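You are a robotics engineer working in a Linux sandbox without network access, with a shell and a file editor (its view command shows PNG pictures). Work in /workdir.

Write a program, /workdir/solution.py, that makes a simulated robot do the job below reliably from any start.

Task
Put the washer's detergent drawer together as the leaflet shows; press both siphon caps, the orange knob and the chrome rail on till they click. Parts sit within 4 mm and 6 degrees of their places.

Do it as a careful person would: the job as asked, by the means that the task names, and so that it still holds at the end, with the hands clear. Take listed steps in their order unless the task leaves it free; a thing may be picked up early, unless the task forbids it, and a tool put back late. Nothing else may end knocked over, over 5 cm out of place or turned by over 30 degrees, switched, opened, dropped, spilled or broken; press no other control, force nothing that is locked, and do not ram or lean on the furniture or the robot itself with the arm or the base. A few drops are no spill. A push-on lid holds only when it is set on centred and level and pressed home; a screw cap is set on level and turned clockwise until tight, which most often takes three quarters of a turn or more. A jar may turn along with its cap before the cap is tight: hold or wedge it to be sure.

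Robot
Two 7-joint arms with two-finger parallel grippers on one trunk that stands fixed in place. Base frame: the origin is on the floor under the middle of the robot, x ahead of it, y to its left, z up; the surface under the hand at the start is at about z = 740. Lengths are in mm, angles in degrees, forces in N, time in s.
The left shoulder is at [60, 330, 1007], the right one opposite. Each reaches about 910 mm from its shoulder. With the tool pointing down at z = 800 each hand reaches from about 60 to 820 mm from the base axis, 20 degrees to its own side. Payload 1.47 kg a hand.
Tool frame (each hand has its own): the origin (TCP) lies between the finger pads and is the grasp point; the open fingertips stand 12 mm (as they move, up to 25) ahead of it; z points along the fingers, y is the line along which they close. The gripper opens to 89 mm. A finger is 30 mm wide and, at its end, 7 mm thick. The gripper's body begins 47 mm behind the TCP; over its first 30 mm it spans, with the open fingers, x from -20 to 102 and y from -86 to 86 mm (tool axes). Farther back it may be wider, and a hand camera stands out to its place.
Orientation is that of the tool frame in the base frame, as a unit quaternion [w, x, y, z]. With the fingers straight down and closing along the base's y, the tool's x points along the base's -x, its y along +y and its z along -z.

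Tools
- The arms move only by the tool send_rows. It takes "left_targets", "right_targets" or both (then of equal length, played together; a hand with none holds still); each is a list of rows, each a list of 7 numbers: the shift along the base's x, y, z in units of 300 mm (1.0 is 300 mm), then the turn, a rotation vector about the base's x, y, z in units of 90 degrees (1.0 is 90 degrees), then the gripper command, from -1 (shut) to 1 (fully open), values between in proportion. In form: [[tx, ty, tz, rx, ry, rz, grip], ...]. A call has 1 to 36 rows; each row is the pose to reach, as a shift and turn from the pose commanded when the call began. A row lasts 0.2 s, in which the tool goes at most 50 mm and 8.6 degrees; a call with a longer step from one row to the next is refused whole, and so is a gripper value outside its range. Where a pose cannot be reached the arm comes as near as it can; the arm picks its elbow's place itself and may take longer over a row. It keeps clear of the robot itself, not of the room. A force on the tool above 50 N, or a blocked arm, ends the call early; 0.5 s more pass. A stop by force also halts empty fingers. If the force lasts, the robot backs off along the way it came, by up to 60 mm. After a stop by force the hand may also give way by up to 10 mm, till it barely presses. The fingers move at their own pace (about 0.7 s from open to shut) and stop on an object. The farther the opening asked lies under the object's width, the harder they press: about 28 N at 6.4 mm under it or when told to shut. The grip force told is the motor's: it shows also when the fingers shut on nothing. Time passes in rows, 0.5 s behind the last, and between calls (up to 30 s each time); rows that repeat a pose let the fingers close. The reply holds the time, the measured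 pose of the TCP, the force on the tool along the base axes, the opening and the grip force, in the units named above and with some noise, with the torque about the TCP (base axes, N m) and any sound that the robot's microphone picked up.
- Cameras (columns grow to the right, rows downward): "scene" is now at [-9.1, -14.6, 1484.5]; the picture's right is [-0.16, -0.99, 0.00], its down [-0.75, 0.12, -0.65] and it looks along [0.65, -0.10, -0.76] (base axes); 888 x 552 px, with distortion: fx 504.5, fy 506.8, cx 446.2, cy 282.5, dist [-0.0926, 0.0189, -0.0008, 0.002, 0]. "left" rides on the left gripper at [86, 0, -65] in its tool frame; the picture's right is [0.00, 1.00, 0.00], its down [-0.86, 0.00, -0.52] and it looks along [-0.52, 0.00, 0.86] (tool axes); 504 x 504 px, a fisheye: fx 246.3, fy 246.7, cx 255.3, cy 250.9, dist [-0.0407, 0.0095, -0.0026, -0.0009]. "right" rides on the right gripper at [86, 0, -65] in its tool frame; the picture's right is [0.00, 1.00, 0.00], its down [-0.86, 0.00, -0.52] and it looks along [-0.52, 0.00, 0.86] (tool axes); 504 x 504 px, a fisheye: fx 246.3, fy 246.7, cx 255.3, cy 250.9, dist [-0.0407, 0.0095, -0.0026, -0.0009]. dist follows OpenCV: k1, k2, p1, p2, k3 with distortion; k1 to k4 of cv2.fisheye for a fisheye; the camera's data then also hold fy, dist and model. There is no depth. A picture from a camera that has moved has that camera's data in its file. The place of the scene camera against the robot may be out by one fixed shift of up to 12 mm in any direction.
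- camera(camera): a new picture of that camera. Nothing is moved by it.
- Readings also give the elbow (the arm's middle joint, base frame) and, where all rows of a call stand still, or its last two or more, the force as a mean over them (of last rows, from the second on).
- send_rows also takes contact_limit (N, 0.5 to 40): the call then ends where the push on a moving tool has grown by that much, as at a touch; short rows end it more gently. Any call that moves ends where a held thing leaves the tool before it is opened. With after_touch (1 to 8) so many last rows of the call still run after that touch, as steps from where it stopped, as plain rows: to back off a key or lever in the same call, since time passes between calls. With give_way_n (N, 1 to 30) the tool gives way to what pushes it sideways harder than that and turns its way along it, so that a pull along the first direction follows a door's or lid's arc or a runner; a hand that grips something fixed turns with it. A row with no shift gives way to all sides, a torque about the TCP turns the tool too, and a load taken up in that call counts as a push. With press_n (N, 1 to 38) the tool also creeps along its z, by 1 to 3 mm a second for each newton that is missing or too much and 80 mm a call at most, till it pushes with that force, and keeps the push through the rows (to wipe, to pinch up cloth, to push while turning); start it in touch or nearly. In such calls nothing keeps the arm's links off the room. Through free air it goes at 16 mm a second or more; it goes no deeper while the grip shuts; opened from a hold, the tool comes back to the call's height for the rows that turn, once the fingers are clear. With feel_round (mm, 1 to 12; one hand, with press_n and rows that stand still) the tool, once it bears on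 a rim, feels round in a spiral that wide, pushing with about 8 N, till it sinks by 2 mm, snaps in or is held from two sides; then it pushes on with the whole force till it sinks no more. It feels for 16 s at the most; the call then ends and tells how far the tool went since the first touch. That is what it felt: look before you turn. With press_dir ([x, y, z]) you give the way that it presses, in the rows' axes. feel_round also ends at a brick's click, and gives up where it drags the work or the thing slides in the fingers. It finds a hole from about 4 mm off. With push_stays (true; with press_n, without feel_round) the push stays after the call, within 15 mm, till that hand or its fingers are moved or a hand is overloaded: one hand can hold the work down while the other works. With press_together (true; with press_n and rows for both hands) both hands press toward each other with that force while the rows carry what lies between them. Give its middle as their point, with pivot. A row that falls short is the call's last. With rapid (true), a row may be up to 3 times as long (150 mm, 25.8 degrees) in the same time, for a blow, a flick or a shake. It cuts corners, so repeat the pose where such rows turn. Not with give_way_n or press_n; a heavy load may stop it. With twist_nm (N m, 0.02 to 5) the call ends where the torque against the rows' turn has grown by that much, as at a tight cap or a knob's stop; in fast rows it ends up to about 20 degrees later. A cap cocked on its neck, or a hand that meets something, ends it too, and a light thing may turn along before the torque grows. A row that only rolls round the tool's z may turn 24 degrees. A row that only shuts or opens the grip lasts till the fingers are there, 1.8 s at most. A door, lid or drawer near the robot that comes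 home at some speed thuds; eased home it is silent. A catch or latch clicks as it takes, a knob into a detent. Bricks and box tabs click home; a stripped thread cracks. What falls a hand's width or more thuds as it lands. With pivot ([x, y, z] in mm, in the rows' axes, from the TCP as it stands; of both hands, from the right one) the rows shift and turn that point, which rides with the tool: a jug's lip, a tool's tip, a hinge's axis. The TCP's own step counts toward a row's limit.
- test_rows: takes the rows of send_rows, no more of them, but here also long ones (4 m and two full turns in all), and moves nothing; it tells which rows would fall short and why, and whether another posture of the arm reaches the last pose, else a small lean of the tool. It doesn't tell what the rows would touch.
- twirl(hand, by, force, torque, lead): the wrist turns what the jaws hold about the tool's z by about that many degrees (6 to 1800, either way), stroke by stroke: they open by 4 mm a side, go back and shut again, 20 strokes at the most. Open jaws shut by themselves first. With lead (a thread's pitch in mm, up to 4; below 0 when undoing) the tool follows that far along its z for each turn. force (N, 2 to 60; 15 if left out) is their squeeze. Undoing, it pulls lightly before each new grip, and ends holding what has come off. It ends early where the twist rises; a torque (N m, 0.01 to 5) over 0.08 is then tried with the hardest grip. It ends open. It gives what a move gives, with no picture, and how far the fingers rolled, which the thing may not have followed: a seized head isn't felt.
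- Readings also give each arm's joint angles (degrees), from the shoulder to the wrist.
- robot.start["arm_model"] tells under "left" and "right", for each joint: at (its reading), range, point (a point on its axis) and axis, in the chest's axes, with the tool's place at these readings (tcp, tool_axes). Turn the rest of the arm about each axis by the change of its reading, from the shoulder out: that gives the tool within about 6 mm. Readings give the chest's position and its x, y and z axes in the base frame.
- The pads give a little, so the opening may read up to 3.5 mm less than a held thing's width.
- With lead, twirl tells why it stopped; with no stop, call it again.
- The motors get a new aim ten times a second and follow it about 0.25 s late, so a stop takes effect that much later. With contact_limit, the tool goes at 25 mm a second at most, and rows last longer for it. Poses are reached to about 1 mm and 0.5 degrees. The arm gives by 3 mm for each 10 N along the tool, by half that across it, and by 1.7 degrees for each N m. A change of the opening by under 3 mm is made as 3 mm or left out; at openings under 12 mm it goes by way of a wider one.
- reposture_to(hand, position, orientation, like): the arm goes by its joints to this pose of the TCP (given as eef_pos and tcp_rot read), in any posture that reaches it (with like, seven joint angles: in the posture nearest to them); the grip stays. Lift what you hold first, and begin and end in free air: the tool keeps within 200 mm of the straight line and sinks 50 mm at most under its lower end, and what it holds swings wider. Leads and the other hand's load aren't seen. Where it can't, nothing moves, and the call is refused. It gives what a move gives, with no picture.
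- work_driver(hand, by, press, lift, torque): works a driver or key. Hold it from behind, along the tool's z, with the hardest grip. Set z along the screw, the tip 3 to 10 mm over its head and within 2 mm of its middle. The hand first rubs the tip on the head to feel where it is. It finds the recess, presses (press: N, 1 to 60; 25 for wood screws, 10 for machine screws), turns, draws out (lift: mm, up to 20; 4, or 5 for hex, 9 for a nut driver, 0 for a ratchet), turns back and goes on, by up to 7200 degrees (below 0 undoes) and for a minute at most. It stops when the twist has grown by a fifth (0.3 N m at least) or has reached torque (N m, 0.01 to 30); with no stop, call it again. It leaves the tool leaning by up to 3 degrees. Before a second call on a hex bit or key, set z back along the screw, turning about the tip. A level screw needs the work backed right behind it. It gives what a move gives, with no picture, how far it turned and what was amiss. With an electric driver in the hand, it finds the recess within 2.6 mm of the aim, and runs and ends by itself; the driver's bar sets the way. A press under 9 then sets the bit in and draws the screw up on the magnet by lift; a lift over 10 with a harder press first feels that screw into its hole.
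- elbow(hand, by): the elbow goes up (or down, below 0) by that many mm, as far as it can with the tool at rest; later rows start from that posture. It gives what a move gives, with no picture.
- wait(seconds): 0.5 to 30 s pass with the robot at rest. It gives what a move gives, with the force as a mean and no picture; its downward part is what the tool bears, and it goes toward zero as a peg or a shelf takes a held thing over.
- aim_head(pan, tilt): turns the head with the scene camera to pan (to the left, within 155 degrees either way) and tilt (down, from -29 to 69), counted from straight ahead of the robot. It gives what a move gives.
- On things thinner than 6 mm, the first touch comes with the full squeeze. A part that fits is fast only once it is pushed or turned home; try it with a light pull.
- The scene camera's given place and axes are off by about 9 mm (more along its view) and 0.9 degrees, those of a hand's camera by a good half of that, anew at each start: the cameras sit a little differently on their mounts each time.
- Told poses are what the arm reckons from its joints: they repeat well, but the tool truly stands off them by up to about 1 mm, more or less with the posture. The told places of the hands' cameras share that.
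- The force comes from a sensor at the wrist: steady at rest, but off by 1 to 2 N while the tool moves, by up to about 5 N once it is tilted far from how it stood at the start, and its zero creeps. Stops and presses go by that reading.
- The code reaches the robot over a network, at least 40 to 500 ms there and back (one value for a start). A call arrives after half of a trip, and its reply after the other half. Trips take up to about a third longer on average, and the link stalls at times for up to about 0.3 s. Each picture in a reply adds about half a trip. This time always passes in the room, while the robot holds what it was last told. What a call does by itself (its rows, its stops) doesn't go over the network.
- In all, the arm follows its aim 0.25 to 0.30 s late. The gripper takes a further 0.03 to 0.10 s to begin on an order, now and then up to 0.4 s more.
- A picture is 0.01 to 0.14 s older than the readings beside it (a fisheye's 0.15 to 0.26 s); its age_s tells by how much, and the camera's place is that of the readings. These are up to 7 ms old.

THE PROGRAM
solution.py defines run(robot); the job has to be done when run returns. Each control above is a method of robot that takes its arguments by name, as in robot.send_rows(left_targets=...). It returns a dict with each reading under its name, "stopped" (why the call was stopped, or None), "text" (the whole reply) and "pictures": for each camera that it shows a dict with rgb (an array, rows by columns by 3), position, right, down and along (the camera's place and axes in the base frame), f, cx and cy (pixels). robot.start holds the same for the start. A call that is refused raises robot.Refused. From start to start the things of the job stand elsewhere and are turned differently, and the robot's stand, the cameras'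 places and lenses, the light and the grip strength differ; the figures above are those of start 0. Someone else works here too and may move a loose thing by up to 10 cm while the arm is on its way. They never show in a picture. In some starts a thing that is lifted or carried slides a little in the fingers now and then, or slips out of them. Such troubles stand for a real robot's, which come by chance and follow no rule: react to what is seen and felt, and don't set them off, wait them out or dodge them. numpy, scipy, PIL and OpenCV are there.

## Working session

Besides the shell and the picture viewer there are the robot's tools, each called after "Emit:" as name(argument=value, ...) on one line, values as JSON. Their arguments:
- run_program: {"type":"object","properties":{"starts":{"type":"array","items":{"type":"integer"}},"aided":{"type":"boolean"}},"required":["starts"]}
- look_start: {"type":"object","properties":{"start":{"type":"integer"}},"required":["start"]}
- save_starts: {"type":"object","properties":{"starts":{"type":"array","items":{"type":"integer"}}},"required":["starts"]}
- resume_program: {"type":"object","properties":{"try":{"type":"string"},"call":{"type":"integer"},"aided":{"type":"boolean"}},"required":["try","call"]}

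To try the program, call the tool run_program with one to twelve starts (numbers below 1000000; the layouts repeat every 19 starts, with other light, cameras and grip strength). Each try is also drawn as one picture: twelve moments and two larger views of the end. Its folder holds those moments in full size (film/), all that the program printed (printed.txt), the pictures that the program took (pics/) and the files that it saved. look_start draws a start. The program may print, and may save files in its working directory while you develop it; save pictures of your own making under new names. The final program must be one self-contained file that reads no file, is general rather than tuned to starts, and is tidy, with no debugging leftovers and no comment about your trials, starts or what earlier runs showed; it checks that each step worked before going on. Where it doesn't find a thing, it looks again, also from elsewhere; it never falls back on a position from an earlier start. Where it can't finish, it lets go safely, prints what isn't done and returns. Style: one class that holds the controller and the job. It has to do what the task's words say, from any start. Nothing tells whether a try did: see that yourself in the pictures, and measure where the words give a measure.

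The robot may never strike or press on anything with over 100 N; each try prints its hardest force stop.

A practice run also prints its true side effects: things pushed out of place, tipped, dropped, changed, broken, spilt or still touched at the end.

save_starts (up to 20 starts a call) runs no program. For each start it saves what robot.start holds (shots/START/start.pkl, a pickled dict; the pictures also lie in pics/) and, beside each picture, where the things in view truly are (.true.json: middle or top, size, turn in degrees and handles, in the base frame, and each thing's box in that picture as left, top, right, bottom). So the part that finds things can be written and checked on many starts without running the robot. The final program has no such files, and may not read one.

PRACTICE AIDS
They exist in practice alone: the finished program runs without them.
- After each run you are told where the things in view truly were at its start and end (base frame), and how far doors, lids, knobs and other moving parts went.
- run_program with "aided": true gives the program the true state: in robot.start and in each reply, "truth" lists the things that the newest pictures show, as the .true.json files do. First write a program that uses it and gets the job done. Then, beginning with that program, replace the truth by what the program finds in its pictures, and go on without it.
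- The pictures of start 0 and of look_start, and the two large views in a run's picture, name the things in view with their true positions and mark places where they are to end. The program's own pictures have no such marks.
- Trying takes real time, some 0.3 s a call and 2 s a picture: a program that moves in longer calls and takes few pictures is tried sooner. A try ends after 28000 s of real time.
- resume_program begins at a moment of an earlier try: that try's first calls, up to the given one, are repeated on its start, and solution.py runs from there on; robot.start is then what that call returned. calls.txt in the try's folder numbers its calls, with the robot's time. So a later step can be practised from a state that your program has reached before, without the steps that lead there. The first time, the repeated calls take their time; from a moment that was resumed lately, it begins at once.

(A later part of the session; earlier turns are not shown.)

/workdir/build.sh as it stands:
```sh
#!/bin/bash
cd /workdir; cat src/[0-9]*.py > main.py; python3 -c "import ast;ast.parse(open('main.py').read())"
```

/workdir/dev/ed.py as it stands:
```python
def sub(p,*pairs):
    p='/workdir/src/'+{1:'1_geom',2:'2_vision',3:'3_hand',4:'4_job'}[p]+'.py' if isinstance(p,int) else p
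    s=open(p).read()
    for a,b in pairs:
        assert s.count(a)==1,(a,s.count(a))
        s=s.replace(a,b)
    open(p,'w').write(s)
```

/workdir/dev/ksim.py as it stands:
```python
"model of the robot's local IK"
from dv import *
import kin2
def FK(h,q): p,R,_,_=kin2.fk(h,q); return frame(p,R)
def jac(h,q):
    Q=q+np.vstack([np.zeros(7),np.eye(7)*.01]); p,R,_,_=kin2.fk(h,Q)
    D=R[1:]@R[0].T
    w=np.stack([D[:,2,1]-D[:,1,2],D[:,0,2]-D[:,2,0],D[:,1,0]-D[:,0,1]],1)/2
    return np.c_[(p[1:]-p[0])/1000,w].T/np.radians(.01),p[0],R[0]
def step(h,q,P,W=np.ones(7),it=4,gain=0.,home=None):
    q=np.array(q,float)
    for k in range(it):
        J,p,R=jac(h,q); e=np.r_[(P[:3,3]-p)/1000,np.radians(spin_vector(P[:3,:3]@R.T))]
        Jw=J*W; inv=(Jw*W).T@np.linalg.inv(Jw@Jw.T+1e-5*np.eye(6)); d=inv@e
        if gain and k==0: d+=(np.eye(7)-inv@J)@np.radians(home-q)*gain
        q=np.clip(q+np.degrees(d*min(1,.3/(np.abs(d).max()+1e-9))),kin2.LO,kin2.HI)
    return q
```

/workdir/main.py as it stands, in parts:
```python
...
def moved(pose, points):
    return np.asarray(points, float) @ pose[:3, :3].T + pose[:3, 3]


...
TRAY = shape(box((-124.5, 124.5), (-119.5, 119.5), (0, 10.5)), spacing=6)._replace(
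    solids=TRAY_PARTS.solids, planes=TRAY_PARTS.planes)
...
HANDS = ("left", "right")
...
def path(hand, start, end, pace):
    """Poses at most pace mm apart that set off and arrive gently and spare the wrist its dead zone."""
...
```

```bash
cd /workdir && sed -n 250,733p src/4_job.py
```

```text
        found = fit("shell", self.at["shell"], views, (5, 5, 0.5, 0.2, 0.2, 2), [*self.planes("shell"), *covers])
        if found.score < 0.5:
            raise Setback("the shell has been moved")
        self.set_shell(found.pose)

    def guesses(self, name, view, centre, turns):
        """Rough poses for a loose part that rests in one of these turns."""
        rests = [resting(name, turn) for turn in turns]
        if name in COLOURS:
            return colour_guesses(name, rests, view, self.floor, self.solids(self.fitted))
        known = [planes_of(solid) for solid in self.solids(["shell", *self.fitted])]
        if name == "rail":
            known += [faces for side in HANDS for faces in planes_at(self.at[f"{side} tray"], TRAY.planes[1:])]
        return [pose for rest in rests for pose in outline_guesses(
            name, shifted(rest, Z * self.floor(centre)), view, centre[:2], (130, 130), 3, known)]

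    def locate(self, name, view, centre, thorough):
        """The best fit for a loose part: where it was, else resting as usual, else resting in any way."""
        if name in self.fallen:
            spread = (8, 8, 3, 5, 5, 10)
        else:
            spread = (8, 8, 0.7, 3, 3, 10) if SHAPES[name] is CAP else (8, 8, 0.3, 0.2, 0.2, 10)
        rests, others = PARTS[name].rests, self.planes(name)

        def fits(guesses):
            found = (fit(name, pose, [view], spread, others) for guess in guesses for pose in both_ways(name, guess))
            return [one for one in found
                    if name != "panel" or white_share(pixels_of(name, one.pose, view), view.white) > 0.7]

        last = [self.at[name]] if name in self.at else []
        found = best_fit(fits(last if name in self.fallen else [self.settled(name, pose) for pose in last]))
        for turns in (rests[:1], rests[1:]) if thorough else (rests[:1],):
            if found.score < (0.85 if name in self.fallen else 0.7):
                found = best_fit([found, *fits(self.guesses(name, view, centre, turns))])
        return found

    def observe(self, hand, centre, wanted):
        """Takes a picture and notes the loose things near the centre; returns how well the wanted part is seen."""
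        view = self.picture(hand)
        tray = f"{hand} tray"
        found = best_fit(fit(tray, self.at[tray] @ level(0, 0, 0, turn), [view], (15, 15, 0.3, 0.2, 0.2, 5),
                             reaches=(25, 12, 6, 3, 2)) for turn in (0, 90))
        if found.score > 0.5:
            self.at[tray] = found.pose
        seen = 0.0
        for name, part in PARTS.items():
            near = length((self.middle(name) - centre)[:2]) < 200 if name in self.at else part.side == hand
            if name == wanted or near and name not in (*self.fitted, "rail"):
                found = self.locate(name, view, centre, name == wanted)
                if found.score > PLAUSIBLE:
                    self.at[name] = found.pose
                    seen = found.score if name == wanted else seen
        return seen

    def look_for(self, name, centre, heading):
        hand = self.hand_for(centre)
        self.travel(hand, overlooking(hand, centre, 270, heading), gap=OPEN)
        return self.observe(hand, centre, name)

    def search(self, name):
        """Looks for the part where it should be, from three sides, and then all over the table.

        A doubtful find counts only if it is seen in the same place from another side.
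        """
        likely = self.middle(name) if name in self.at else self.at[f"{PARTS[name].side} tray"][:3, 3]
        sweep = sorted((self.bench + (x, y, 0) for x, y in product((-20, 150, 320), range(-540, 400, 180))),
                       key=lambda spot: length(spot - likely))
        for centre, heading in [(likely, 0), (likely, 35), (likely, -35), *((spot, 0) for spot in sweep)]:
            seen = self.look_for(name, centre, heading)
            if 0 < seen < SURE:
                place = self.middle(name)
                seen = self.look_for(name, place - 40 * X, 0 if heading else 35)
                if seen and length(self.middle(name) - place) < 6:
                    return
            if seen >= SURE:
                return
        raise Setback(f"the {name} is not to be seen")

    def find_in_hand(self, views):
        """Measures how the held part sits between the flat pads, where it may slide or swing but not turn otherwise."""
        hand, name, held, _ = self.held
        tool, found = self.tool(hand), best_fit([])
        for slide, swing in product((0, 9), (0, 12, -12)):
            if found.score < 0.7:
                for guess in both_ways(name, tool @ nudged(held, np.r_[Z * slide, Y * swing], Z * 15)):
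                    other = fit(name, guess, views, (4, 1, 4, 0.04, 3, 0.04), self.planes(), axes=tool[:3, :3])
                    found = other if other.score > found.score + 0.05 else found
        if found.score < 0.35:
            self.put_down()
            raise Setback(f"the {name} is not to be made out in the hand")
        self.held = self.held._replace(pose=inverse(tool) @ found.pose)

    # ------------------------------------------------------------ getting ready

    def look_around(self):
        """Finds the shell, the trays, and a place to work at within easy reach of both hands."""
        for hand in HANDS:
            self.reset_arm(hand)
        view = self.survey()
        for side in HANDS:
            self.at[f"{side} tray"] = self.find_large(f"{side} tray", view, (620, 260 * SIDE[side]), (200, 200)).pose
        self.bench = self.find_bench(view)

    def find_bench(self, view):
        """The nearest place at which the finished drawer has bare table all round it."""
        image, valid, grid = from_above(view, (450, 0), (300, 500), self.table, 5)
        shell = cv2.dilate(outline_mask(view, [moved(self.at["shell"], SHAPES["shell"].corners)]), np.ones((9, 9)))
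        white = np.median(pixels_of("shell", self.at["shell"], view), axis=0)
        bare = valid & (length(chroma(image) - chroma(white) - WOOD, axis=-1) < 0.17)
        taken = np.float32(~bare & (sample(shell, project(view, grid)) == 0))
        taken = cv2.blur(cv2.morphologyEx(taken, cv2.MORPH_OPEN, np.ones((3, 3))), (63, 51), anchor=(34, 19))
        return grid.reshape(-1, 3)[np.argmin(20000 * taken + length((grid[..., :2] - (430, 0)) * (1, 3), axis=-1))]

    def bring_shell(self):
        """Sets the shell down at the place of work, its front toward the right hand."""
        hand = self.hand_for(self.middle("shell"))
        for _ in range(3):
            view = self.find_shell(hand)
            shell = self.at["shell"]
            if length((shell[:3, 3] - self.bench)[:2]) < 30 and abs(bearing(shell[:3, 0])) < 10:
                return
            self.travel(hand, self.tips_at(CROSS_WALL + Z * 45), gap=24)
            self.align(hand, [view, self.picture(hand)])
            self.move(hand, self.tips_at(CROSS_WALL + Z * 36), pace=20)
            if self.touch(hand, Z * -36, 6, pace=4):
                raise Setback("the fingers landed on the shell")
            self.grip(hand, 0)
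            goal = shifted(level(*self.bench) @ inverse(self.at["shell"]) @ self.tool(hand), Z * 35)
            held = inverse(self.tool(hand)) @ self.at["shell"]
            try:
                self.move(hand, shifted(self.tool(hand), Z * 35), pace=12)
                self.move(hand, frame(goal[:3, 3], self.tool(hand)[:3, :3]), pace=25)
                self.move(hand, goal)
            finally:
                self.touch(hand, Z * -45, 4, pace=4)
                self.set_shell(self.tool(hand) @ held)
                self.grip(hand, 24)
        raise Setback("the shell does not stay at the place of work")

    def feel_table(self):
        """Takes the table's height from a light touch on the shell's walls."""
        hand = self.hand_near("shell")
        self.travel(hand, self.tips_at(WALL_JOINT + Z * 14), gap=0)
        if not self.touch(hand, Z * -26, 3):
            raise Setback("the shell is not under the fingers")
        self.table = self.tool(hand)[2, 3] - fingertip(0) - WALL_JOINT[2]
        self.set_shell(self.at["shell"])

    def calibrate(self, hand):
        """Takes views of the shell from all round, to learn the hand's camera by them."""
        self.park(OTHER[hand])
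        views = []
        for heading, pitch, aside in ((-90, 0, (60, 0)), (-30, 31, (-30, -70)), (30, -10, (-30, 70)), (90, 0, (60, 0))):
            self.travel(hand, looking_at(moved(self.at["shell"], (*aside, 50)), 220, heading, pitch), gap=OPEN)
            views.append(self.picture(hand))
        self.align(hand, views)
        self.white[hand] = np.median(np.vstack([pixels_of("shell", self.at["shell"], view) for view in views]), axis=0)

    def align(self, hand, views):
        """Finds the shell's place and the camera's seat on its mount together, from views from different sides."""
        singles = [fit("shell", self.at["shell"], [view], (15, 15, 15, 2, 2, 5), reaches=(16, 8, 5, 3, 2))
                   for view in views]
        matches = [single.matches[0] for single in singles]
        guess = level(*singles[0].pose[:2, 3], self.table, bearing(singles[0].pose[:3, 0]))

        def state(x):
            return nudged(guess, x[:6], guess[:3, 3]), frame(x[6:9], spin(x[9:]))

        def residuals(x):
            shell, mount = state(x)
            return np.concatenate([misses(view._replace(pose=view.pose @ mount), shell, match)
                                   for view, match in zip(views, matches)])

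        x = np.zeros(12)
        for scale in (10, 2, 0.6):
            x = solve(residuals, x, np.array([30, 30, 0.03, 0.02, 0.02, 5, 5, 5, 10, 1, 1, 1]),
                      np.concatenate([match.weights for match in matches]), scale)
        if min(single.score for single in singles) < 0.5 or np.mean(np.abs(residuals(x)) < 1) < 0.7:
            raise Setback("the views of the shell do not agree")
        shell, change = state(x)
        self.set_shell(shell)
        self.mount[hand] = self.mount[hand] @ change

    # ------------------------------------------------------------ taking a part

    def release_height(self, name, held, width):
        """How far above its seat the fingers still have room to let go of the part; None if nowhere."""
        return next((early for early in range(0, PARTS[name].early + 1, 2) if self.room(
            shifted(self.seat(name), Z * early) @ inverse(held), width + 5, ["shell", *self.fitted]) > 1), None)

    def can_put_in(self, hand, name, held, width):
        """Whether a part so held can be set in its seat without leaning toward the other hand."""
        tool = self.seat(name) @ inverse(held)
        return (placeable(held) and stretch(hand, tool) < REACH - 20 and tool[1, 2] * SIDE[hand] < 0.3
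                and self.release_height(name, held, width) is not None)

    def choose_grasp(self, name, hands):
        """The easiest grasp that keeps the fingers off everything else, there and in the shell."""
        around = [other for other in self.at if other != name]
        options = [grasp for hand in hands for grasp in grasps(name, hand, self.at[name], self.tool(hand))]
        for grasp in sorted(options, key=lambda grasp: grasp.cost):
            if any(length((grasp.tool - missed)[:3, 3]) < 5 and length(spin_vector(grasp.tool @ inverse(missed))) < 10
                   for missed in self.missed):
                continue
            if self.room(grasp.tool, grasp.width, around) < 1.2:
                continue
            if grasp.direct and not self.can_put_in(grasp.hand, name, grasp.held, grasp.width):
                continue
            for opening in (grasp.width + 18, grasp.width + 10):
                if all(self.room(grasp.tool @ frame(Z * -back), opening, self.at) > 1.2 for back in (0, 12, 30, 60)):
                    return grasp._replace(opening=min(opening, OPEN))
        self.missed.clear()
        raise Setback(f"there is no room to take the {name}")

    def take(self, name):
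        """Picks the part up, after a last look from just above it."""
        grasp = self.choose_grasp(name, HANDS)
        hand = grasp.hand
        self.make_way(hand, self.middle(name))
        try:
            for _ in range(4):
                self.travel(hand, grasp.tool @ frame(Z * -HOVER), gap=grasp.opening)
                if not self.observe(hand, self.middle(name), name):
                    raise Setback(f"the {name} is gone from where it was")
                grasp = self.choose_grasp(name, [hand])
                change = inverse(self.tool(hand)) @ grasp.tool @ frame(Z * -HOVER)
                if length(change[:3, 3]) < 15 and length(spin_vector(change)) < 15:
                    break
            else:
                raise Setback(f"the {name} is seen in a new place each time")
            self.move(hand, grasp.tool @ frame(Z * -30), gap=grasp.opening, pace=20)
            self.close_on(hand, name, grasp.tool, grasp.held, grasp.width)
        except Setback:
            self.missed.append(grasp.tool)
            raise
        self.missed.clear()
        del self.at[name]
        self.move(hand, shifted(self.tool(hand), Z * 22), pace=6)

    def close_on(self, hand, name, tool, held, width):
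        """Goes the last of the way to the grasp by touch, and shuts the fingers on the part."""
        self.touch(hand, (tool - self.tool(hand))[:3, 3], 5, pace=4)
        short = (inverse(self.tool(hand)) @ tool)[:3, 3]
        if length(short) > 4:
            raise Setback(f"the fingers met something on the way to the {name}")
        self.grip(hand, width - 10)
        if not -4 < self.gap(hand) - width < 2.5:
            raise Setback(f"the fingers did not close on the {name}")
        self.held = Hold(hand, name, shifted(held, short * [1, 0, 1]), self.gap(hand))

    def laid_at(self, spot):
        """The tool pose that has the held part just over the spot, turned as it is best taken again."""
        hand, name, held, _ = self.held
        model, part, side = SHAPES[name], self.held_pose(), PARTS[name].side
        rest = min((resting(name, turn) @ level(0, 0, 0, half) for turn in PARTS[name].rests for half in (0, 180)),
                   key=lambda pose: length(pose[2, :3] - part[2, :3]))
        if PARTS[name].supplied is not None or abs(rest[2, 2]) > 0.8:
            part = frame(axes=spin(turn_onto(part[:3, :3] @ rest[2, :3], Z))) @ part
        if abs(part[2, 2]) > 0.8:
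            turn = -bearing(part[:3, 0])
        elif name == "panel":
            turn = -90 * SIDE[hand] - bearing(part[:3, 2])
        else:
            turn = bearing(spot - SHOULDER[side]) + 100 * SIDE[side] - bearing(part[:3, 2])
        wanted = twist(hand, frame(spot, spin(Z * turn) @ (part @ inverse(held))[:3, :3]))
        goal = frame(axes=spin(Z * (turn + np.clip(wanted, -TWIST, TWIST) - wanted))) @ part
        goal = shifted(goal, spot - moved(goal, model.centre))
        return shifted(goal, Z * (self.table + 14 - moved(goal, model.corners)[:, 2].min())) @ inverse(held)

    def put_down(self):
        """Puts any held part on the bare table: between the trays, where the wrist leans best, or by the shell."""
        if not self.held:
            return
        hand, name = self.held[:2]
        sign, radius = SIDE[PARTS[name].side], np.ptp(SHAPES[name].corners, axis=0).max() / 2 + 45
        between = np.mean([self.at[f"{side} tray"][1, 3] for side in HANDS]) - self.bench[1]
        offsets = [(x, between + y * sign) for x, y in product((170, 200, 230), (30, 0, 60, -30))]
        spots = [self.bench + (x, y, 0) for x, y in offsets + [(0, y * sign) for y in range(190, 340, 20)]]
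        taken = [faces for other, pose in self.at.items() for faces in planes_at(pose, SHAPES[other].planes)]
        spot = max(spots, key=lambda spot: (stretch(hand, self.laid_at(spot)) < REACH - 15,
                                            min(clearance(np.array([spot + 3 * Z]), taken)[0], radius)))
        self.park(OTHER[hand])
        self.travel(hand, self.laid_at(spot))
        self.touch(hand, Z * -22, 2)
        self.release(16)

    def release(self, margin):
        hand, name = self.held[:2]
        self.at[name], self.held = self.held_pose(), None
        self.grip(hand, self.gap(hand) + margin)
        self.move(hand, shifted(self.tool(hand), Z * 25), pace=10)

    def let_go(self):
        """Lowers a part that cannot be carried anywhere onto what lies under it."""
        if self.held:
            self.touch(self.held.hand, Z * (self.table - self.held_pose()[2, 3] - 100), 3, pace=8)
            self.release(16)

    def hand_over(self):
        """Passes a part that is held by its top and bottom to the other hand, which takes it as it goes in."""
        giver, name, held, _ = self.held
        taker, (_, middle, _, width) = OTHER[giver], PARTS[name].grips[0]
        self.park(taker)
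        axes = tool_axes(roll=-45 * SIDE[giver])
        self.travel(giver, frame(self.bench + (150, 0, 180) - axes @ moved(held, SHAPES[name].centre), axes))
        wanted = frame(middle + Z * (fingertip(width) - 9), tool_axes(0 if self.held_pose()[0, 0] > 0 else 180))
        for back in (90, 45):
            self.move(taker, self.held_pose() @ wanted @ frame(Z * -back), gap=width + 30)
            self.find_in_hand([self.picture(hand) for hand in HANDS])
        self.move(taker, self.held_pose() @ wanted @ frame(Z * -30), pace=15)
        self.close_on(taker, name, self.held_pose() @ wanted, inverse(wanted), width)
        self.grip(giver, OPEN)
        self.move(giver, self.tool(giver) @ frame(Z * -70), pace=15)
        self.park(giver)

    def fetch(self, name):
        """Ends with the part held so that it can be put in; takes a new grip on it as often as that needs."""
        if not self.held:
            self.search(name)
        for _ in range(6):
            if not self.held:
                self.take(name)
            if self.can_put_in(*self.held):
                return
            if name == "panel" and passable(self.held.hand, self.held.pose):
                self.hand_over()
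            else:
                self.put_down()
        raise Setback(f"the {name} cannot be taken the right way up")

    # ------------------------------------------------------------ fitting a part

    def watch(self, hand, point):
        """Turns the hand's camera on that point of the shell, from the hand's own side."""
        self.travel(hand, looking_at(moved(self.at["shell"], point), 290, 90 * SIDE[hand], -29), gap=OPEN)

    def measure(self):
        """Measures the held part against the shell with both hands' cameras."""
        views = [self.picture(hand) for hand in HANDS]
        covers = planes_at(self.held_pose(), SHAPES[self.held.name].planes)
        self.refit_shell(views, covers)
        shell, covers = self.at["shell"], covers + self.planes("shell")
        seen = [fit("shell", shell, [view], (0.7, 0.7, 0.7, 0.1, 0.1, 0.2), covers, reaches=(3, 2)) for view in views]
        self.find_in_hand([view._replace(pose=shell @ inverse(found.pose) @ view.pose)
                           for view, found in zip(views, seen)])

    def over_seat(self, height):
        """The tool pose that holds the part square over its seat, its underside at that height in the shell."""
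        name = self.held.name
        return shifted(self.seat(name), Z * (height - PARTS[name].seat[2])) @ inverse(self.held.pose)

    def line_up(self):
        """Brings the held part to just above its seat, till the pictures show it there."""
        hand, entry = self.held.hand, PARTS[self.held.name].entry
        for _ in range(4):
            self.measure()
            if not placeable(self.held.pose):
                raise Setback(f"the {self.held.name} sits the wrong way round in the fingers")
            goal, tool = self.over_seat(entry), self.tool(hand)
            self.move(hand, goal, pace=15)
            if length((goal - tool)[:3, 3] * [1, 1, 0.2]) < 1.5 and length(spin_vector(goal @ inverse(tool))) < 1.5:
                return

    def put_in(self):
        """Lowers the held part into its seat by touch, and lets go only once it is in."""
        hand, name, _, width = self.held
        part, watcher = PARTS[name], OTHER[hand]
        self.park(watcher)
        self.travel(hand, self.above(hand, self.over_seat(part.entry)))
        self.watch(watcher, (*part.seat[:2], part.entry + 15))
        for nudge in NUDGES:
            self.line_up()
            if any(nudge):
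                self.move(hand, shifted(self.over_seat(part.entry), self.at["shell"][:3, :2] @ nudge), pace=10)
            early = self.release_height(name, self.held.pose, width) or 0
            self.touch(hand, Z * (part.seat[2] + (early or -7) - part.entry), 12)
            proud = (self.held_pose() - self.seat(name))[2, 3]
            if proud < -5:
                raise Setback(f"there is nothing under the {name} to take it")
            if proud < early + 6.5:
                self.release(6)
                self.fitted.append(name)
                self.at[name] = self.seat(name)
                return
            self.move(hand, self.over_seat(part.entry), pace=10)
        raise Setback(f"the {name} does not go in")

    def press(self, name):
        """Feels with shut fingers how high the part stands, and pushes it home: if it snaps on, till it clicks."""
        part, hand = PARTS[name], self.hand_near(name)
        top = moved(frame(part.seat), part.top)
        self.home.discard(name)
        self.travel(hand, self.tips_at(top + Z * 32), gap=0)
        self.refit_shell([self.picture(hand)])
        home = self.tips_at(top)
        self.move(hand, shifted(home, Z * (part.early + 10)), pace=15)
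        touched = self.touch(hand, Z * -(part.early + 18), 4)
        for _ in range(3):
            proud = (self.tool(hand) - home)[2, 3]
            if not touched or proud < -3:
                break
            if proud < 2.5 and (self.clicked or not part.snaps):
                self.home.add(name)
                return self.move(hand, shifted(home, Z * 25), pace=12)
            # The arm yields outward under the push; the slant makes up for that.
            touched = self.touch(hand, 32 * (0.18 * inward(hand, home) - Z), 38 if part.snaps and proud < 4 else 15, 1.5)
        self.fitted.remove(name)
        self.fallen.add(name)
        raise Setback(f"the {name} is not home")

    def fit_part(self, name):
        if name not in self.fitted:
            self.fetch(name)
            self.clicked = False
            self.put_in()
        self.press(name)

    def inspect(self):
        """Looks at the drawer from both sides, and feels for every part that does not show in its seat."""
        self.put_down()
        for hand in sorted(HANDS, key=lambda hand: abs(self.tool(hand)[1, 3])):
            self.watch(hand, (0, 0, 50))
        views = [self.picture(hand) for hand in HANDS]
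        self.refit_shell(views)
        for name in [name for name in self.fitted if name in self.home]:
            found = fit(name, self.seat(name), views, (3, 3, 3, 2, 2, 2), self.planes(name))
            off = length(moved(found.pose, SHAPES[name].centre) - self.middle(name))
            if (found.score < 0.35 or off > 4) and not (name == "panel" and "rail" in self.fitted):
                self.clicked = True
                self.press(name)

    # ------------------------------------------------------------ the whole job

    def stand_back(self):
        """Lets go of whatever the fingers have met and takes both arms to their waiting places."""
        for hand in HANDS:
            if not self.holding(hand) and self.opening[hand] < self.gap(hand) - 1:
                self.grip(hand, self.gap(hand) + 10)
        for hand in sorted(HANDS, key=self.holding):
            self.rise(hand)
            self.reset_arm(hand)

    def persist(self, step, *arguments):
        """Does the step; after a setback it stands back, finds the shell again and begins the step afresh."""
        for attempt in range(ATTEMPTS):
            try:
                if attempt:
                    self.stand_back()
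                if attempt and self.bench is not None:
                    self.find_shell(OTHER[self.held.hand] if self.held else self.hand_for(self.middle("shell")))
                return step(*arguments)
            except (Setback, self.robot.Refused) as setback:
                print(f"Setback: {setback}.")
        raise Setback

    def prepare(self):
        for step in (self.look_around, self.bring_shell, self.feel_table):
            self.persist(step)
        first = self.hand_near("shell")
        for hand in (first, OTHER[first]):
            self.persist(self.calibrate, hand)

    def assemble(self):
        """Fits the parts in their order, and does again what the last look shows to have come undone."""
        for _ in range(ROUNDS):
            with suppress(Setback):
                for name in self.missing():
                    self.persist(self.fit_part, name)
            self.persist(self.inspect)
            if not self.missing():
                return

    def run(self):
        with suppress(Setback):
            self.prepare()
            self.assemble()
        for step in (self.put_down, self.let_go, self.stand_back):
            with suppress(Setback, self.robot.Refused):
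                step()
        print(f"Not done: {', '.join(self.missing())}." if self.missing() else "The drawer is put together.")


def run(robot):
    DrawerAssembly(robot).run()
```

```bash
cd /workdir && cat dev/fake.py | head -150; cat fk.sh dk.sh dev/ms.py
```

```text
"kinematics-only run of the whole job"
from ksim import *
import main,io,contextlib,time
class Refused(Exception): pass
class Bot:
    Refused=Refused
    def __init__(s,st):
        s.q={h:np.array(st[f'{h}_joint angles'],float) for h in HANDS}; s.gap={h:89. for h in HANDS}; s.t=0; s.log=[]; s.start=s.read(); s.job=None; s.min6=180; s.marg=180
    def read(s,text=''):
        r=dict(text=text,stopped=None,time=s.t)
        for h in HANDS:
            P=FK(h,s.q[h]); r[f'{h}_eef_pos']=P[:3,3]; r[f'{h}_tcp_rot']=np.roll(Rotation.from_matrix(P[:3,:3]).as_quat(),1); r[f'{h}_finger_gap']=s.gap[h]; r[f'{h}_joint angles']=s.q[h]
        return r
    def send_rows(s,contact_limit=None,**k):
        (key,rows),=k.items(); h=key.split('_')[0]; A=FK(h,s.q[h]); last=A; j=s.job
        if len(rows)>36: raise Refused('too many rows')
        s.t+=.2*len(rows)+.9
        s.gap[h]=j.held.width if j.holding(h) and j.opening[h]<j.held.width else j.opening[h]
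        for r in rows:
            P=frame(A[:3,3]+np.array(r[:3])*300,spin(np.array(r[3:6])*90)@A[:3,:3]); d=(P-last)[:3,3]; w=spin_vector(P@inverse(last))
            if length(d)>50.01 or length(w)>8.61: raise Refused(f'long step {length(d):.0f} {length(w):.1f}')
            n=1+int(max(length(d)/20,length(w)/4))
            for i in range(n): s.q[h]=step(h,s.q[h],nudged(last,np.r_[d,w]*(i+1)/n,last[:3,3]),it=2 if i==n-1 else 1)
            last=P; Q=FK(h,s.q[h]); q=s.q[h]
            if j.bench is not None:
                if q[5]<s.min6: s.min6=q[5]; s.w6=(h,where(),posture(Q).round())
                if kin2.margin(q)<s.marg: s.marg=kin2.margin(q); s.wm=(h,where(),q.round(),posture(Q).round())
            if length((Q-P)[:3,3])>3 or length(spin_vector(Q@inverse(P)))>2:
                print('   short',h,where(),q.round(),posture(P).round()); return s.read('out of reach')
            if not contact_limit and len(rows)>2: j.check(h,Q)
        return s.read()
    def reposture_to(s,hand,position,orientation,like):
        R=Rotation.from_quat(np.roll(orientation,-1)).as_matrix(); qs=kin2.ik(hand,np.array(position),R); q=qs[np.argmin(length(qs-like,axis=1))]
        s.q[hand]=step(hand,q,frame(position,R)); s.t+=4; return s.read()
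def where():
    f=sys._getframe(); n=[]
    while f:
        if f.f_code.co_filename.endswith('main.py'): n.append(f.f_code.co_name)
        f=f.f_back
    return '<'.join(x for x in n if x not in('send','move','persist','run','assemble','fit_part'))
class Fake(DrawerAssembly):
    drops=(); hits=None
    def check(s,h,P):
        if s.bench is None or 'bring_shell' in (w:=where()): return
        o=OTHER[h]; O=FK(o,s.robot.q[o])
        if length((O-P)[:3,3])<450:
            a,b=gripper(round(s.robot.gap[h])),gripper(round(s.robot.gap[o])); c=clearance(moved(inverse(O)@P,a.points),b.planes).min()
            if c<(1 if 'hand_over' in w else 25) and (w,'hands') not in s.hits: s.hits.add((w,'hands')); print('   hands near',w,round(c),h,posture(P).round(),posture(O).round())
        if P[2,3]>s.table+140: return
        at,s.at=s.at,s.world
        for n in s.world:
            if not(s.held and s.held.name==n) and s.room(P,s.robot.gap[h],[n])<-1.5 and (w,n) not in s.hits: s.hits.add((w,n)); print('   gripper hits',n,w,round(s.room(P,s.robot.gap[h],[n])))
        s.at=at
    def picture(s,c): return None
    def look_around(s):
        for h in HANDS: s.reset_arm(h)
        s.at.update({n:s.world[n] for n in('shell','left tray','right tray')}); s.bench=s.bench0
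    def find_shell(s,hand): s.travel(hand,overlooking(hand,moved(s.at['shell'],Z*50),230),gap=OPEN)
    def set_shell(s,p): super().set_shell(p); s.world['shell']=s.at['shell']
    def align(s,*a): pass
    def refit_shell(s,*a): pass
    def measure(s): pass
    def find_in_hand(s,v): pass
    def observe(s,hand,centre,wanted):
        for n in PARTS:
            if n not in s.fitted and length((moved(s.world[n],SHAPES[n].centre)-centre)[:2])<200 and (n!='rail' or n==wanted): s.at[n]=s.world[n]
        return .9*(length((moved(s.world[wanted],SHAPES[wanted].centre)-centre)[:2])<200)
    def touch(s,hand,shift,force,pace=2):
        w=sys._getframe(1).f_code.co_name; z=s.tool(hand)[2,3]; stop=None
        if w=='feel_table': stop=790+fingertip(0)-z
        if w=='bring_shell' and force==4: stop=-35
        if w in('put_down','let_go'): stop=s.table-moved(s.held_pose(),SHAPES[s.held.name].corners)[:,2].min()
        if w=='put_in': stop=(s.seat(s.held.name)-s.held_pose())[2,3]
        if w=='press': l=sys._getframe(1).f_locals; stop=l['home'][2,3]-z; s.clicked=True
        hit=stop is not None and stop>shift[2]
        super().touch(hand,Z*stop if hit else shift,force,pace); return hit
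    def close_on(s,hand,name,tool,held,width):
        s.touch(hand,(tool-s.tool(hand))[:3,3],5,pace=4); s.opening[hand]=width-10; s.robot.gap[hand]=width; s.reading=s.robot.read(); s.held=Hold(hand,name,held,width); s.lifts+=1
        if VERB: print('  grasp',name,hand,posture(tool).round(),width,s.robot.q[hand].round())
    def release(s,m):
        n=s.held.name; s.world[n]=s.held_pose()
        if m<10: s.world[n]=s.seat(n)
        elif 'cap' in n and abs(s.world[n][2,2])<.5: pass
        super().release(m)
    def put_in(s):
        n=s.held.name
        if n in s.drops:
            s.drops.remove(n); s.rise(s.held.hand); p=s.held_pose(); s.robot.gap[s.held.hand]=0; s.opening[s.held.hand]=0; s.held=None; s.fallen.add(n)
            turn=RESTS[n][s.rng.integers(len(RESTS[n]))]; t=s.rng.uniform(0,.8); c=s.origin[n][:3,3]*(1-t)+t*s.seat(n)[:3,3]
            s.world[n]=scatter(s,n,turn,lambda:c+s.rng.normal(0,50,3)); s.at[n]=s.world[n]
            print('  dropped',n,turn,moved(s.world[n],SHAPES[n].centre).round(),round(bearing(s.world[n][:3,0])),round(bearing(s.world[n][:3,2]))); raise Setback('drop')
        super().put_in()
    def calibrate(s,hand):
        with contextlib.suppress(AttributeError): super().calibrate(hand)
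    def inspect(s):
        with contextlib.suppress(AttributeError): super().inspect()
RESTS={n:list(PARTS[n].rests) for n in PARTS}; RESTS['panel']=RESTS['panel'][1:]; RESTS['gate']=RESTS['divider']=RESTS['gate'][1:]
for n in PARTS:
    if 'cap' in n: RESTS[n]=RESTS[n][:1]*4+RESTS[n]
def scatter(s,n,turn,spot):
    at,s.at=s.at,s.world
    while True:
        c=spot(); P=level(c[0],c[1],0,s.rng.uniform(0,360))@resting(n,turn); P=s.settled(n,P); pts=moved(P,SHAPES[n].points)
        if c[0]<s.bench0[0]-130: continue
        if all(clearance(moved(inverse(Q),pts+Z*.5),SHAPES[m].planes).min()>(0 if 'tray' in m else 2) for m,Q in s.world.items() if m!=n) and not(np.abs(moved(inverse(s.world['shell']),c)[:2])<(80,100)).all(): s.at=at; return P
VERB=0; LIM6=7; LIMM=15
def trial(seed,drops=(),parts=None):
    lay=seed%19; st=pickle.load(open(f'/workdir/shots/{lay}/start.pkl','rb')); T=truth(lay); bot=Bot(st); j=Fake(bot); bot.job=j; j.hits=set(); j.lifts=0
    j.rng=np.random.default_rng(seed); W=j.world={}
    for side,ref,off in (('right','rail',(0,-15)),('left','knob',(-70,-50))):
        t=T.get(f'{side} tray'); W[f'{side} tray']=level(*t['centre'][:2],740,t['yaw']) if t else level(*T[ref]['centre'][:2],740,T[ref]['yaw'])@frame((off[0]*-1,off[1]*(1 if side=='right' else -1),0))
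    W['shell']=level(*T['shell']['centre'][:2],740,T['shell']['yaw'])@frame((0,9,0))
    for n in PARTS:
        if 'cap' not in n: W[n]=tpose(n,T[n]) if n in T else W['left tray']@frame((-70,-50,4))
    j.bench0=np.array([min(445,min(moved(W[f'{h} tray'],TRAY.corners)[:,0].min() for h in HANDS)-j.rng.uniform(90,125)),j.rng.uniform(-35,10),740])
    for n in PARTS:
        if 'cap' in n: W[n]=scatter(j,n,PARTS[n].rests[0],lambda:moved(W['left tray'],(j.rng.uniform(-100,100),j.rng.uniform(-95,45),0)))
    j.origin=dict(W); j.drops=list(drops); out=io.StringIO(); t0=time.time()
    if parts is not None:
        for n in PARTS:
            if n==parts[0]: break
            j.pre=getattr(j,'pre',[])+[n]
    with contextlib.redirect_stdout(out):
        if parts is None: j.run()
        else:
            j.look_around(); j.set_shell(level(*j.bench)); j.fitted=list(getattr(j,'pre',[])); j.set_shell(j.at['shell']); W.update({n:j.seat(n) for n in j.fitted})
            try:
                for n in parts: j.persist(j.fit_part,n)
            except Setback: print('FAILED')
    o=[l for l in out.getvalue().split('\n') if l and 'put together' not in l and 'Setback: drop' not in l]
    if VERB or bot.min6<LIM6: o.append(f'  J6 {bot.w6}')
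    if VERB or bot.marg<LIMM: o.append(f'  margin {bot.wm}')
    print(f'{seed} bench {j.bench0[0]:.0f} t={bot.t:.0f} lifts {j.lifts} minJ6 {bot.min6:.0f} margin {bot.marg:.0f} cpu {time.time()-t0:.0f}',*list(dict.fromkeys(o))[:30 if VERB else 9],sep='\n ' if len(o)>1 else ' ',flush=True)
if __name__=='__main__':
    a=sys.argv; VERB='-v' in a; a=[x for x in a if x!='-v']
    for seed in range(int(a[1]),int(a[2])):
        trial(seed,a[4].split(',') if len(a)>4 else (),a[3].split(',') if len(a)>3 and a[3]!='all' else None)
#!/bin/bash
# fk.sh first last [parts] [drops]: fake runs on two cpus
m=$(( ($1+$2)/2 )); cd /workdir
OMP_NUM_THREADS=1 python3 dev/fake.py $1 $m $3 $4 > /tmp/f1.txt 2>&1 &
OMP_NUM_THREADS=1 python3 dev/fake.py $m $2 $3 $4 > /tmp/f2.txt 2>&1; wait
cat /tmp/f1.txt /tmp/f2.txt | sed -E 's/ +short (left|right) reset_arm<prepare \[[^]]*\] \[[^]]*\]//; s/array//g; s/ +/ /g; s/\. / /g' | grep -v '^ *$' | cut -c1-200
#!/bin/bash
# dk.sh part first last: fake runs with a drop of that part; shows only troubled ones
cd /workdir; m=$(( ($2+$3)/2 ))
OMP_NUM_THREADS=1 python3 dev/fake.py $2 $m "$1" "$1" > /tmp/f1.txt 2>&1 &
OMP_NUM_THREADS=1 python3 dev/fake.py $m $3 "$1" "$1" > /tmp/f2.txt 2>&1; wait
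cat /tmp/f1.txt /tmp/f2.txt | python3 -c "
import sys,re
t=sys.stdin.read(); t=re.sub(r' +short \w+ reset_arm \[[^]]*\] \[[^]]*\]\n?','',t); t=re.sub(r'\n +margin .{0,12}reset_arm.*','',t); t=re.sub(r'[ ]+',' ',t).replace('. ',' ').replace('array','')
bl=re.split(r'\n(?=\d+ bench)',t); bad=[b for b in bl if re.search(r'short|Setback|hits|near|FAILED|margin [(]|Trace',b)]
for b in bad[:${4:-5}]: print(b[:700])
print('$1: troubled',len(bad),'failed',t.count('FAILED'),'lifts',''.join(re.search(r'lifts (\d+)',b).group(1)+' ' for b in bl if 'lifts' in b))
"
from dv import *
import collections
SP={'old':(4,1,4,1,3,1),'lock':(4,1,4,.04,3,.04)}
out=collections.defaultdict(list)
for d_ in sorted(glob.glob('/workdir/runs/01[67]_*')):
    seen={}
    for f in sorted(glob.glob(d_+'/meas_*.pkl'),key=lambda f:int(f.split('_')[-1][:-4])):
        d=load(f); hand,name,held,w=d['held']; tool=d['tool']
        k=seen.setdefault(name,[held,0]); k[1]+=1
        if k[1]>2: continue
        planes=[fc for n,p in d['at'].items() if 'tray' not in n for fc in planes_at(p,SHAPES[n].planes)]
        for tag,sp in SP.items():
            r=fit(name,tool@k[0],d['views'],sp,planes,axes=tool[:3,:3]); H=inverse(tool)@r.pose
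            b=moved(H,(0,0,0))-moved(k[0],(0,0,0))
            out[name.split()[-1],k[1],tag].append(np.r_[r.score,b,spin_vector(H@inverse(k[0]))])
for k in sorted(out):
    a=np.array(out[k]); print(*k,len(a),a.mean(0),a.std(0))
```

```bash
cd /workdir && cat dev/hook.py; cat dev/mv.py; cat sm.sh pr.sh; ls runs | tail -30
```

```text
"dev wrapper: logs calls, keeps overlays of fits, saves the state at checkpoints, can force drops"
from dv import *
import main,time,traceback,os
LOG=[]
_fit=main.fit
def fit_logged(name,guess,views,*a,**k):
    f=_fit(name,guess,views,*a,**k); LOG.append((name,views,f)); del LOG[:-30]; return f
main.fit=fit_logged
class Spy:
    def __init__(s,r,n=0): s.r=r; s.n=n; s.Refused=r.Refused; s.start=r.start; s.t=r.start['time']
    def __getattr__(s,k):
        def call(**kw):
            out=getattr(s.r,k)(**kw); s.n+=1; s.t=out.get('time',s.t)
            txt=' | '.join(l for l in out['text'].split('\n') if l and not l.startswith(('time','left_','right_','chest','head pan','left joints','right joints','stops so far')))
            if k!='camera' and txt and ('changed by as much' not in txt[:160] or 'heard' in txt): print(f'  [{s.n} t={s.t}]',txt[:22] if 'changed by as much' in txt else txt[:200]+str(out.get('left_joint angles') if 'left_targets' in kw else out.get('right_joint angles'))*('reach' in txt))
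            return out
        return call
def dump(f,d):
    d=dict(d); d['views']=[tuple(v._replace(rgb=cv2.imencode('.png',v.rgb)[1])) for v in d['views']]; pickle.dump(d,open(f,'wb'))
def r1(a): return np.round(np.asarray(a,float),1)
class Dev(DrawerAssembly):
    now=None; drops=(); drop_rows=(2,9); rng=np.random.default_rng()
    def save(s,tag):
        pickle.dump({k:v for k,v in s.__dict__.items() if k not in('robot','reading')},open(f'state_{s.robot.n}.pkl','wb')); print(f'== {tag}: call {s.robot.n} t={s.robot.t} real={time.time()-T0:.0f} cpu={time.process_time():.0f}')
    def crops(s,name,views,f,tag,size=220):
        out=[]
        for v,m in zip(views,f.matches):
            im=draw(v,name,f.pose,m,size=size); cv2.putText(im,f'{s.robot.n} {tag} {f.score:.2f}',(2,12),0,.4,(0,255,255),1); out.append(cv2.copyMakeBorder(im,0,max(0,size-im.shape[0]),0,max(0,size-im.shape[1]),0))
        return out
    def locate(s,name,view,centre,thorough):
        f=super().locate(name,view,centre,thorough)
        if thorough:
            print(f'  {s.robot.n} locate',name,round(f.score,2),None if f.pose is None else f'{r1(moved(f.pose,SHAPES[name].centre))} x{bearing(f.pose[:3,0]):.0f} z{bearing(f.pose[:3,2]):.0f} tilt{angle_between(f.pose[:3,2],Z):.0f}')
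            if f.pose is not None and (f.score<.7 or name in s.fallen): CROPS.extend(s.crops(name,[view],f,'loc'))
        return f
    def find_large(s,name,*a):
        f=super().find_large(name,*a); print(f'  {s.robot.n} large',name,round(f.score,2),r1(f.pose[:3,3]),round(bearing(f.pose[:3,0]))); return f
    def refit_shell(s,views,covers=()):
        b=s.at['shell']
        try: super().refit_shell(views,covers)
        finally: s.sh=(round(float(LOG[-1][2].score),2),r1((s.at['shell']-b)[:2,3]))
        if len(views)==1 and (s.sh[0]<.7 or length(s.sh[1])>2): print(f'  {s.robot.n} refit',*s.sh)
    def find_in_hand(s,views):
        n=s.held.name; b=s.held.pose; del LOG[:]
        dump(f'meas_{s.robot.n}.pkl',dict(views=views,held=tuple(s.held),tool=s.tool(s.held.hand),at=dict(s.at),fitted=list(s.fitted)))
        try: super().find_in_hand(views)
        finally:
            f=min([l[2] for l in LOG if l[0]==n],key=lambda f:length(f.pose-s.held_pose()) if s.held else -f.score); CROPS.extend(s.crops(n,views,f,'hand'))
            d=inverse(s.seat(n))@f.pose
            print(f'  {s.robot.n} hand {n} {f.score:.2f} shell',*s.sh,'off',r1(d[:3,3]),r1(spin_vector(d)),'slid',r1((s.held.pose-b)[:3,3]) if s.held else None)
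    def align(s,hand,views):
        super().align(hand,views); print('  cal',hand,show(s.mount[hand]),show(s.at['shell']))
    def inspect(s):
        del LOG[:]; s.save('inspect')
        try: super().inspect()
        finally:
            for n,views,f in LOG:
                if n in PARTS and len(views)==2:
                    d=inverse(s.seat(n))@f.pose; print(f'  inspect {n} {f.score:.2f}',r1(d[:3,3]),r1(spin_vector(d))); CROPS.extend(s.crops(n,views,f,'insp'))
    def close_on(s,hand,name,tool,held,width):
        try: super().close_on(hand,name,tool,held,width)
        finally: print(f'  {s.robot.n} close',name,hand,r1(posture(tool)),width,s.gap(hand))
    def release(s,margin):
        if margin<10: d=inverse(s.seat(s.held.name))@s.held_pose(); print(f'  {s.robot.n} release',r1(d[:3,3]))
        super().release(margin)
    def touch(s,hand,shift,force,pace=2):
        t=super().touch(hand,shift,force,pace)
        if force==12 and s.held: print(f'  {s.robot.n} down',t,r1((inverse(s.seat(s.held.name))@s.held_pose())[:3,3]))
        elif s.opening[hand]==0 and not s.held: print(f'  {s.robot.n} touch',force,t,round(s.tool(hand)[2,3]-fingertip(0)-s.table,1),r1(s.reading[f'{hand}_force']))
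        return t
    def send(s,hand,poses,**o):
        if s.holding(hand) and s.held.name in s.drops and length((poses[-1]-s.tool(hand))[:2,3])>100:
            s.drops=list(s.drops); s.drops.remove(s.held.name); k=min(int(s.rng.integers(*s.drop_rows)),len(poses)-2); start=s.tool(hand)
            rows=[np.r_[(p-start)[:3,3]/300,spin_vector(p@inverse(start))/90,2*(s.opening[hand] if i<k-2 else min(89,s.held.width+8))/OPEN-1].tolist() for i,p in enumerate(poses[:k+1])]
            s.reading=s.robot.send_rows(**{f'{hand}_targets':rows}); print('  forced drop at row',k,r1(s.tool(hand)[:3,3]))
            poses=[s.tool(hand)]*3; o={}
        super().send(hand,poses,**o)
    def fit_part(s,name):
        if s.now!=name: s.now=name; s.save(name)
        return super().fit_part(name)
CROPS=[]; T0=time.time()
def finish():
    for k in range(0,len(CROPS),40): sheet(f'fits{k//40}.png',[CROPS[i:i+8] for i in range(k,min(k+40,len(CROPS)),8)])
def start(robot,state=None):
    n=int(state.split('_')[-1][:-4]) if state else 0
    j=Dev(Spy(robot,n))
    if state: j.__dict__.update(pickle.load(open(state,'rb')))
    return j
def go(robot,parts=None,drops=(),state=None):
    j=start(robot,state); j.drops=drops; real=sys.stdout; sys.stdout=open('log.txt','w',buffering=1)
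    try:
        if parts is None: j.run()
        else:
            if not state: j.prepare()
            for n in parts:
                try: j.persist(j.fit_part,n)
                except Setback as e:
                    print('FAILED',n,e)
                    if j.held: j.put_down()
            j.stand_back()
    except Exception: traceback.print_exc(file=sys.stdout)
    finish(); print(f'end t={j.robot.t} real={time.time()-T0:.0f} cpu={time.process_time():.0f}'); sys.stdout.close(); sys.stdout=real
    print(*[l.strip()[:110] for l in open('log.txt') if re.search('Setback|Error|Not done|together|FAILED',l)][-8:],sep='\n')
from dv import *
rows=[]
for f in sys.argv[1:]:
    d=load('/workdir/runs/'+f+'.pkl'); hand,name,held,w=d['held']; tool=d['tool']
    planes=[fc for n,p in d['at'].items() if 'tray' not in n for fc in planes_at(p,SHAPES[n].planes)]
    r=fit(name,tool@held,d['views'],(4,1,4,.04,3,.04),planes,axes=tool[:3,:3])
    print(f,round(r.score,2),show(inverse(tool)@r.pose@frame(axes=DOWN)))
    rows+= [draw(v,name,r.pose,m,size=330,pad=14) for v,m in zip(d['views'],r.matches)]
sheet('/tmp/m.png',[rows[i:i+4] for i in range(0,len(rows),4)])
#!/bin/bash
# short summary of a run's logs
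for d in /workdir/runs/$1*; do echo "$(basename $d): $(grep -E "^==|down |close|Setback|thud|reach|large shell" $d/log.txt | sed -E 's/: call.*//; s/^ +[0-9]+ //; s/ +/ /g; s/close [a-z ]+(left|right) /\1/; s/down (True|False) //; s/large shell.*/S/; s/^ \[[0-9]+ t=[0-9.]+\] (.{0,40}).*/{\1}/' | sed -E 's/(l|r)(eft|ight)\[.*\] ([0-9.]+) ([0-9.]+)/\1\3/; s/^\[.* ([-0-9.]+) ?\]$/v\1/; s/== //' | tr '\n' ' ')"; done
#!/bin/bash
for d in /workdir/runs/$1*; do echo "## $d"; cut -c1-${2:-260} $d/log.txt | grep -v -E '^(left_|right_|chest|head pan|left j|right j|    )'; done
013_start12
013_start14
013_start5
013_start6
014_start0
014_start1
014_start12
014_start14
014_start5
014_start6
015_start12
015_start6
016_start102
016_start103
016_start104
016_start105
016_start107
016_start109
017_start100
017_start101
017_start106
017_start108
017_start110
017_start111
017_start112
017_start95
017_start96
017_start97
017_start98
017_start99
```

```bash
cd /workdir && python3 - <<'E'
import sys; sys.path.insert(0,'dev')
from ed import sub
sub(4,("""        offsets = [(x, between + y * sign) for x, y in product((170, 200, 230), (30, 0, 60, -30))]
""","""        beyond = max(170, 540 - self.bench[0])
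        offsets = [(beyond + x, between + y * sign) for x, y in product((0, 30, 60), (30, 0, 60, -30))]
"""))
sub('/workdir/dev/fake.py',("min(445,min(moved(W[f'{h} tray'],TRAY.corners)[:,0].min() for h in HANDS)-j.rng.uniform(90,125))","min(430,min(moved(W[f'{h} tray'],TRAY.corners)[:,0].min() for h in HANDS)-j.rng.uniform(125,170))"))
E
./build.sh; (time ./fk.sh 0 38 | grep -v -E 'cpu [0-9]+ *$' | head -50) 2>&1; grep -h -o -E 'bench [0-9]+' /tmp/f1.txt /tmp/f2.txt | sort | tr '\n' ' '
```

```text
10 bench 311 t=665 lifts 11 minJ6 8 margin 14 cpu 7 margin ('right', 'travel<watch<put_in', ([ -1., -58., 13., 167., 42., 72., 82.]), ([ 262., -176., 941., -90., 0., 29.]))
 margin ('right', 'travel<watch<put_in', ([ -1., -57., 15., 167., 44., 71., 82.]), ([ 263., -169., 941., -90., 0., 29.]))
 short right travel<park<calibrate<prepare [-37 -15 71 127 17 57 -52.] [411 -68 927 75 -0 -0.]
 Setback: the right hand does not reach that far.
 short right rise<travel<bring_shell<prepare [-35 -11 84 142 18 39 35.] [326 -32 837 0 -0 0.]
 Setback: the right hand does not reach that far.
 short left reset_arm<straighten<make_way<take<fetch [ -51 -27 38 132 13 72 -175.] [ 420 380 1000 -157 -4 -0.]
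 margin ('left', 'reset_arm<straighten<make_way<take<fetch', ([ -51., -27., 41., 132., 14., 71., -175.]), ([ 425., 365., 994., -157., -4., 0.]))

real	2m2.663s
user	4m1.874s
sys	0m0.220s
bench 311 bench 313 bench 314 bench 317 bench 322 bench 323 bench 324 bench 327 bench 330 bench 331 bench 332 bench 333 bench 335 bench 337 bench 337 bench 341 bench 345 bench 347 bench 349 bench 352 bench 360 bench 367 bench 370 bench 371 bench 371 bench 372 bench 372 bench 377 bench 377 bench 386 bench 391 bench 402 bench 402 bench 408 bench 409 bench 420 bench 430 bench 430 
```

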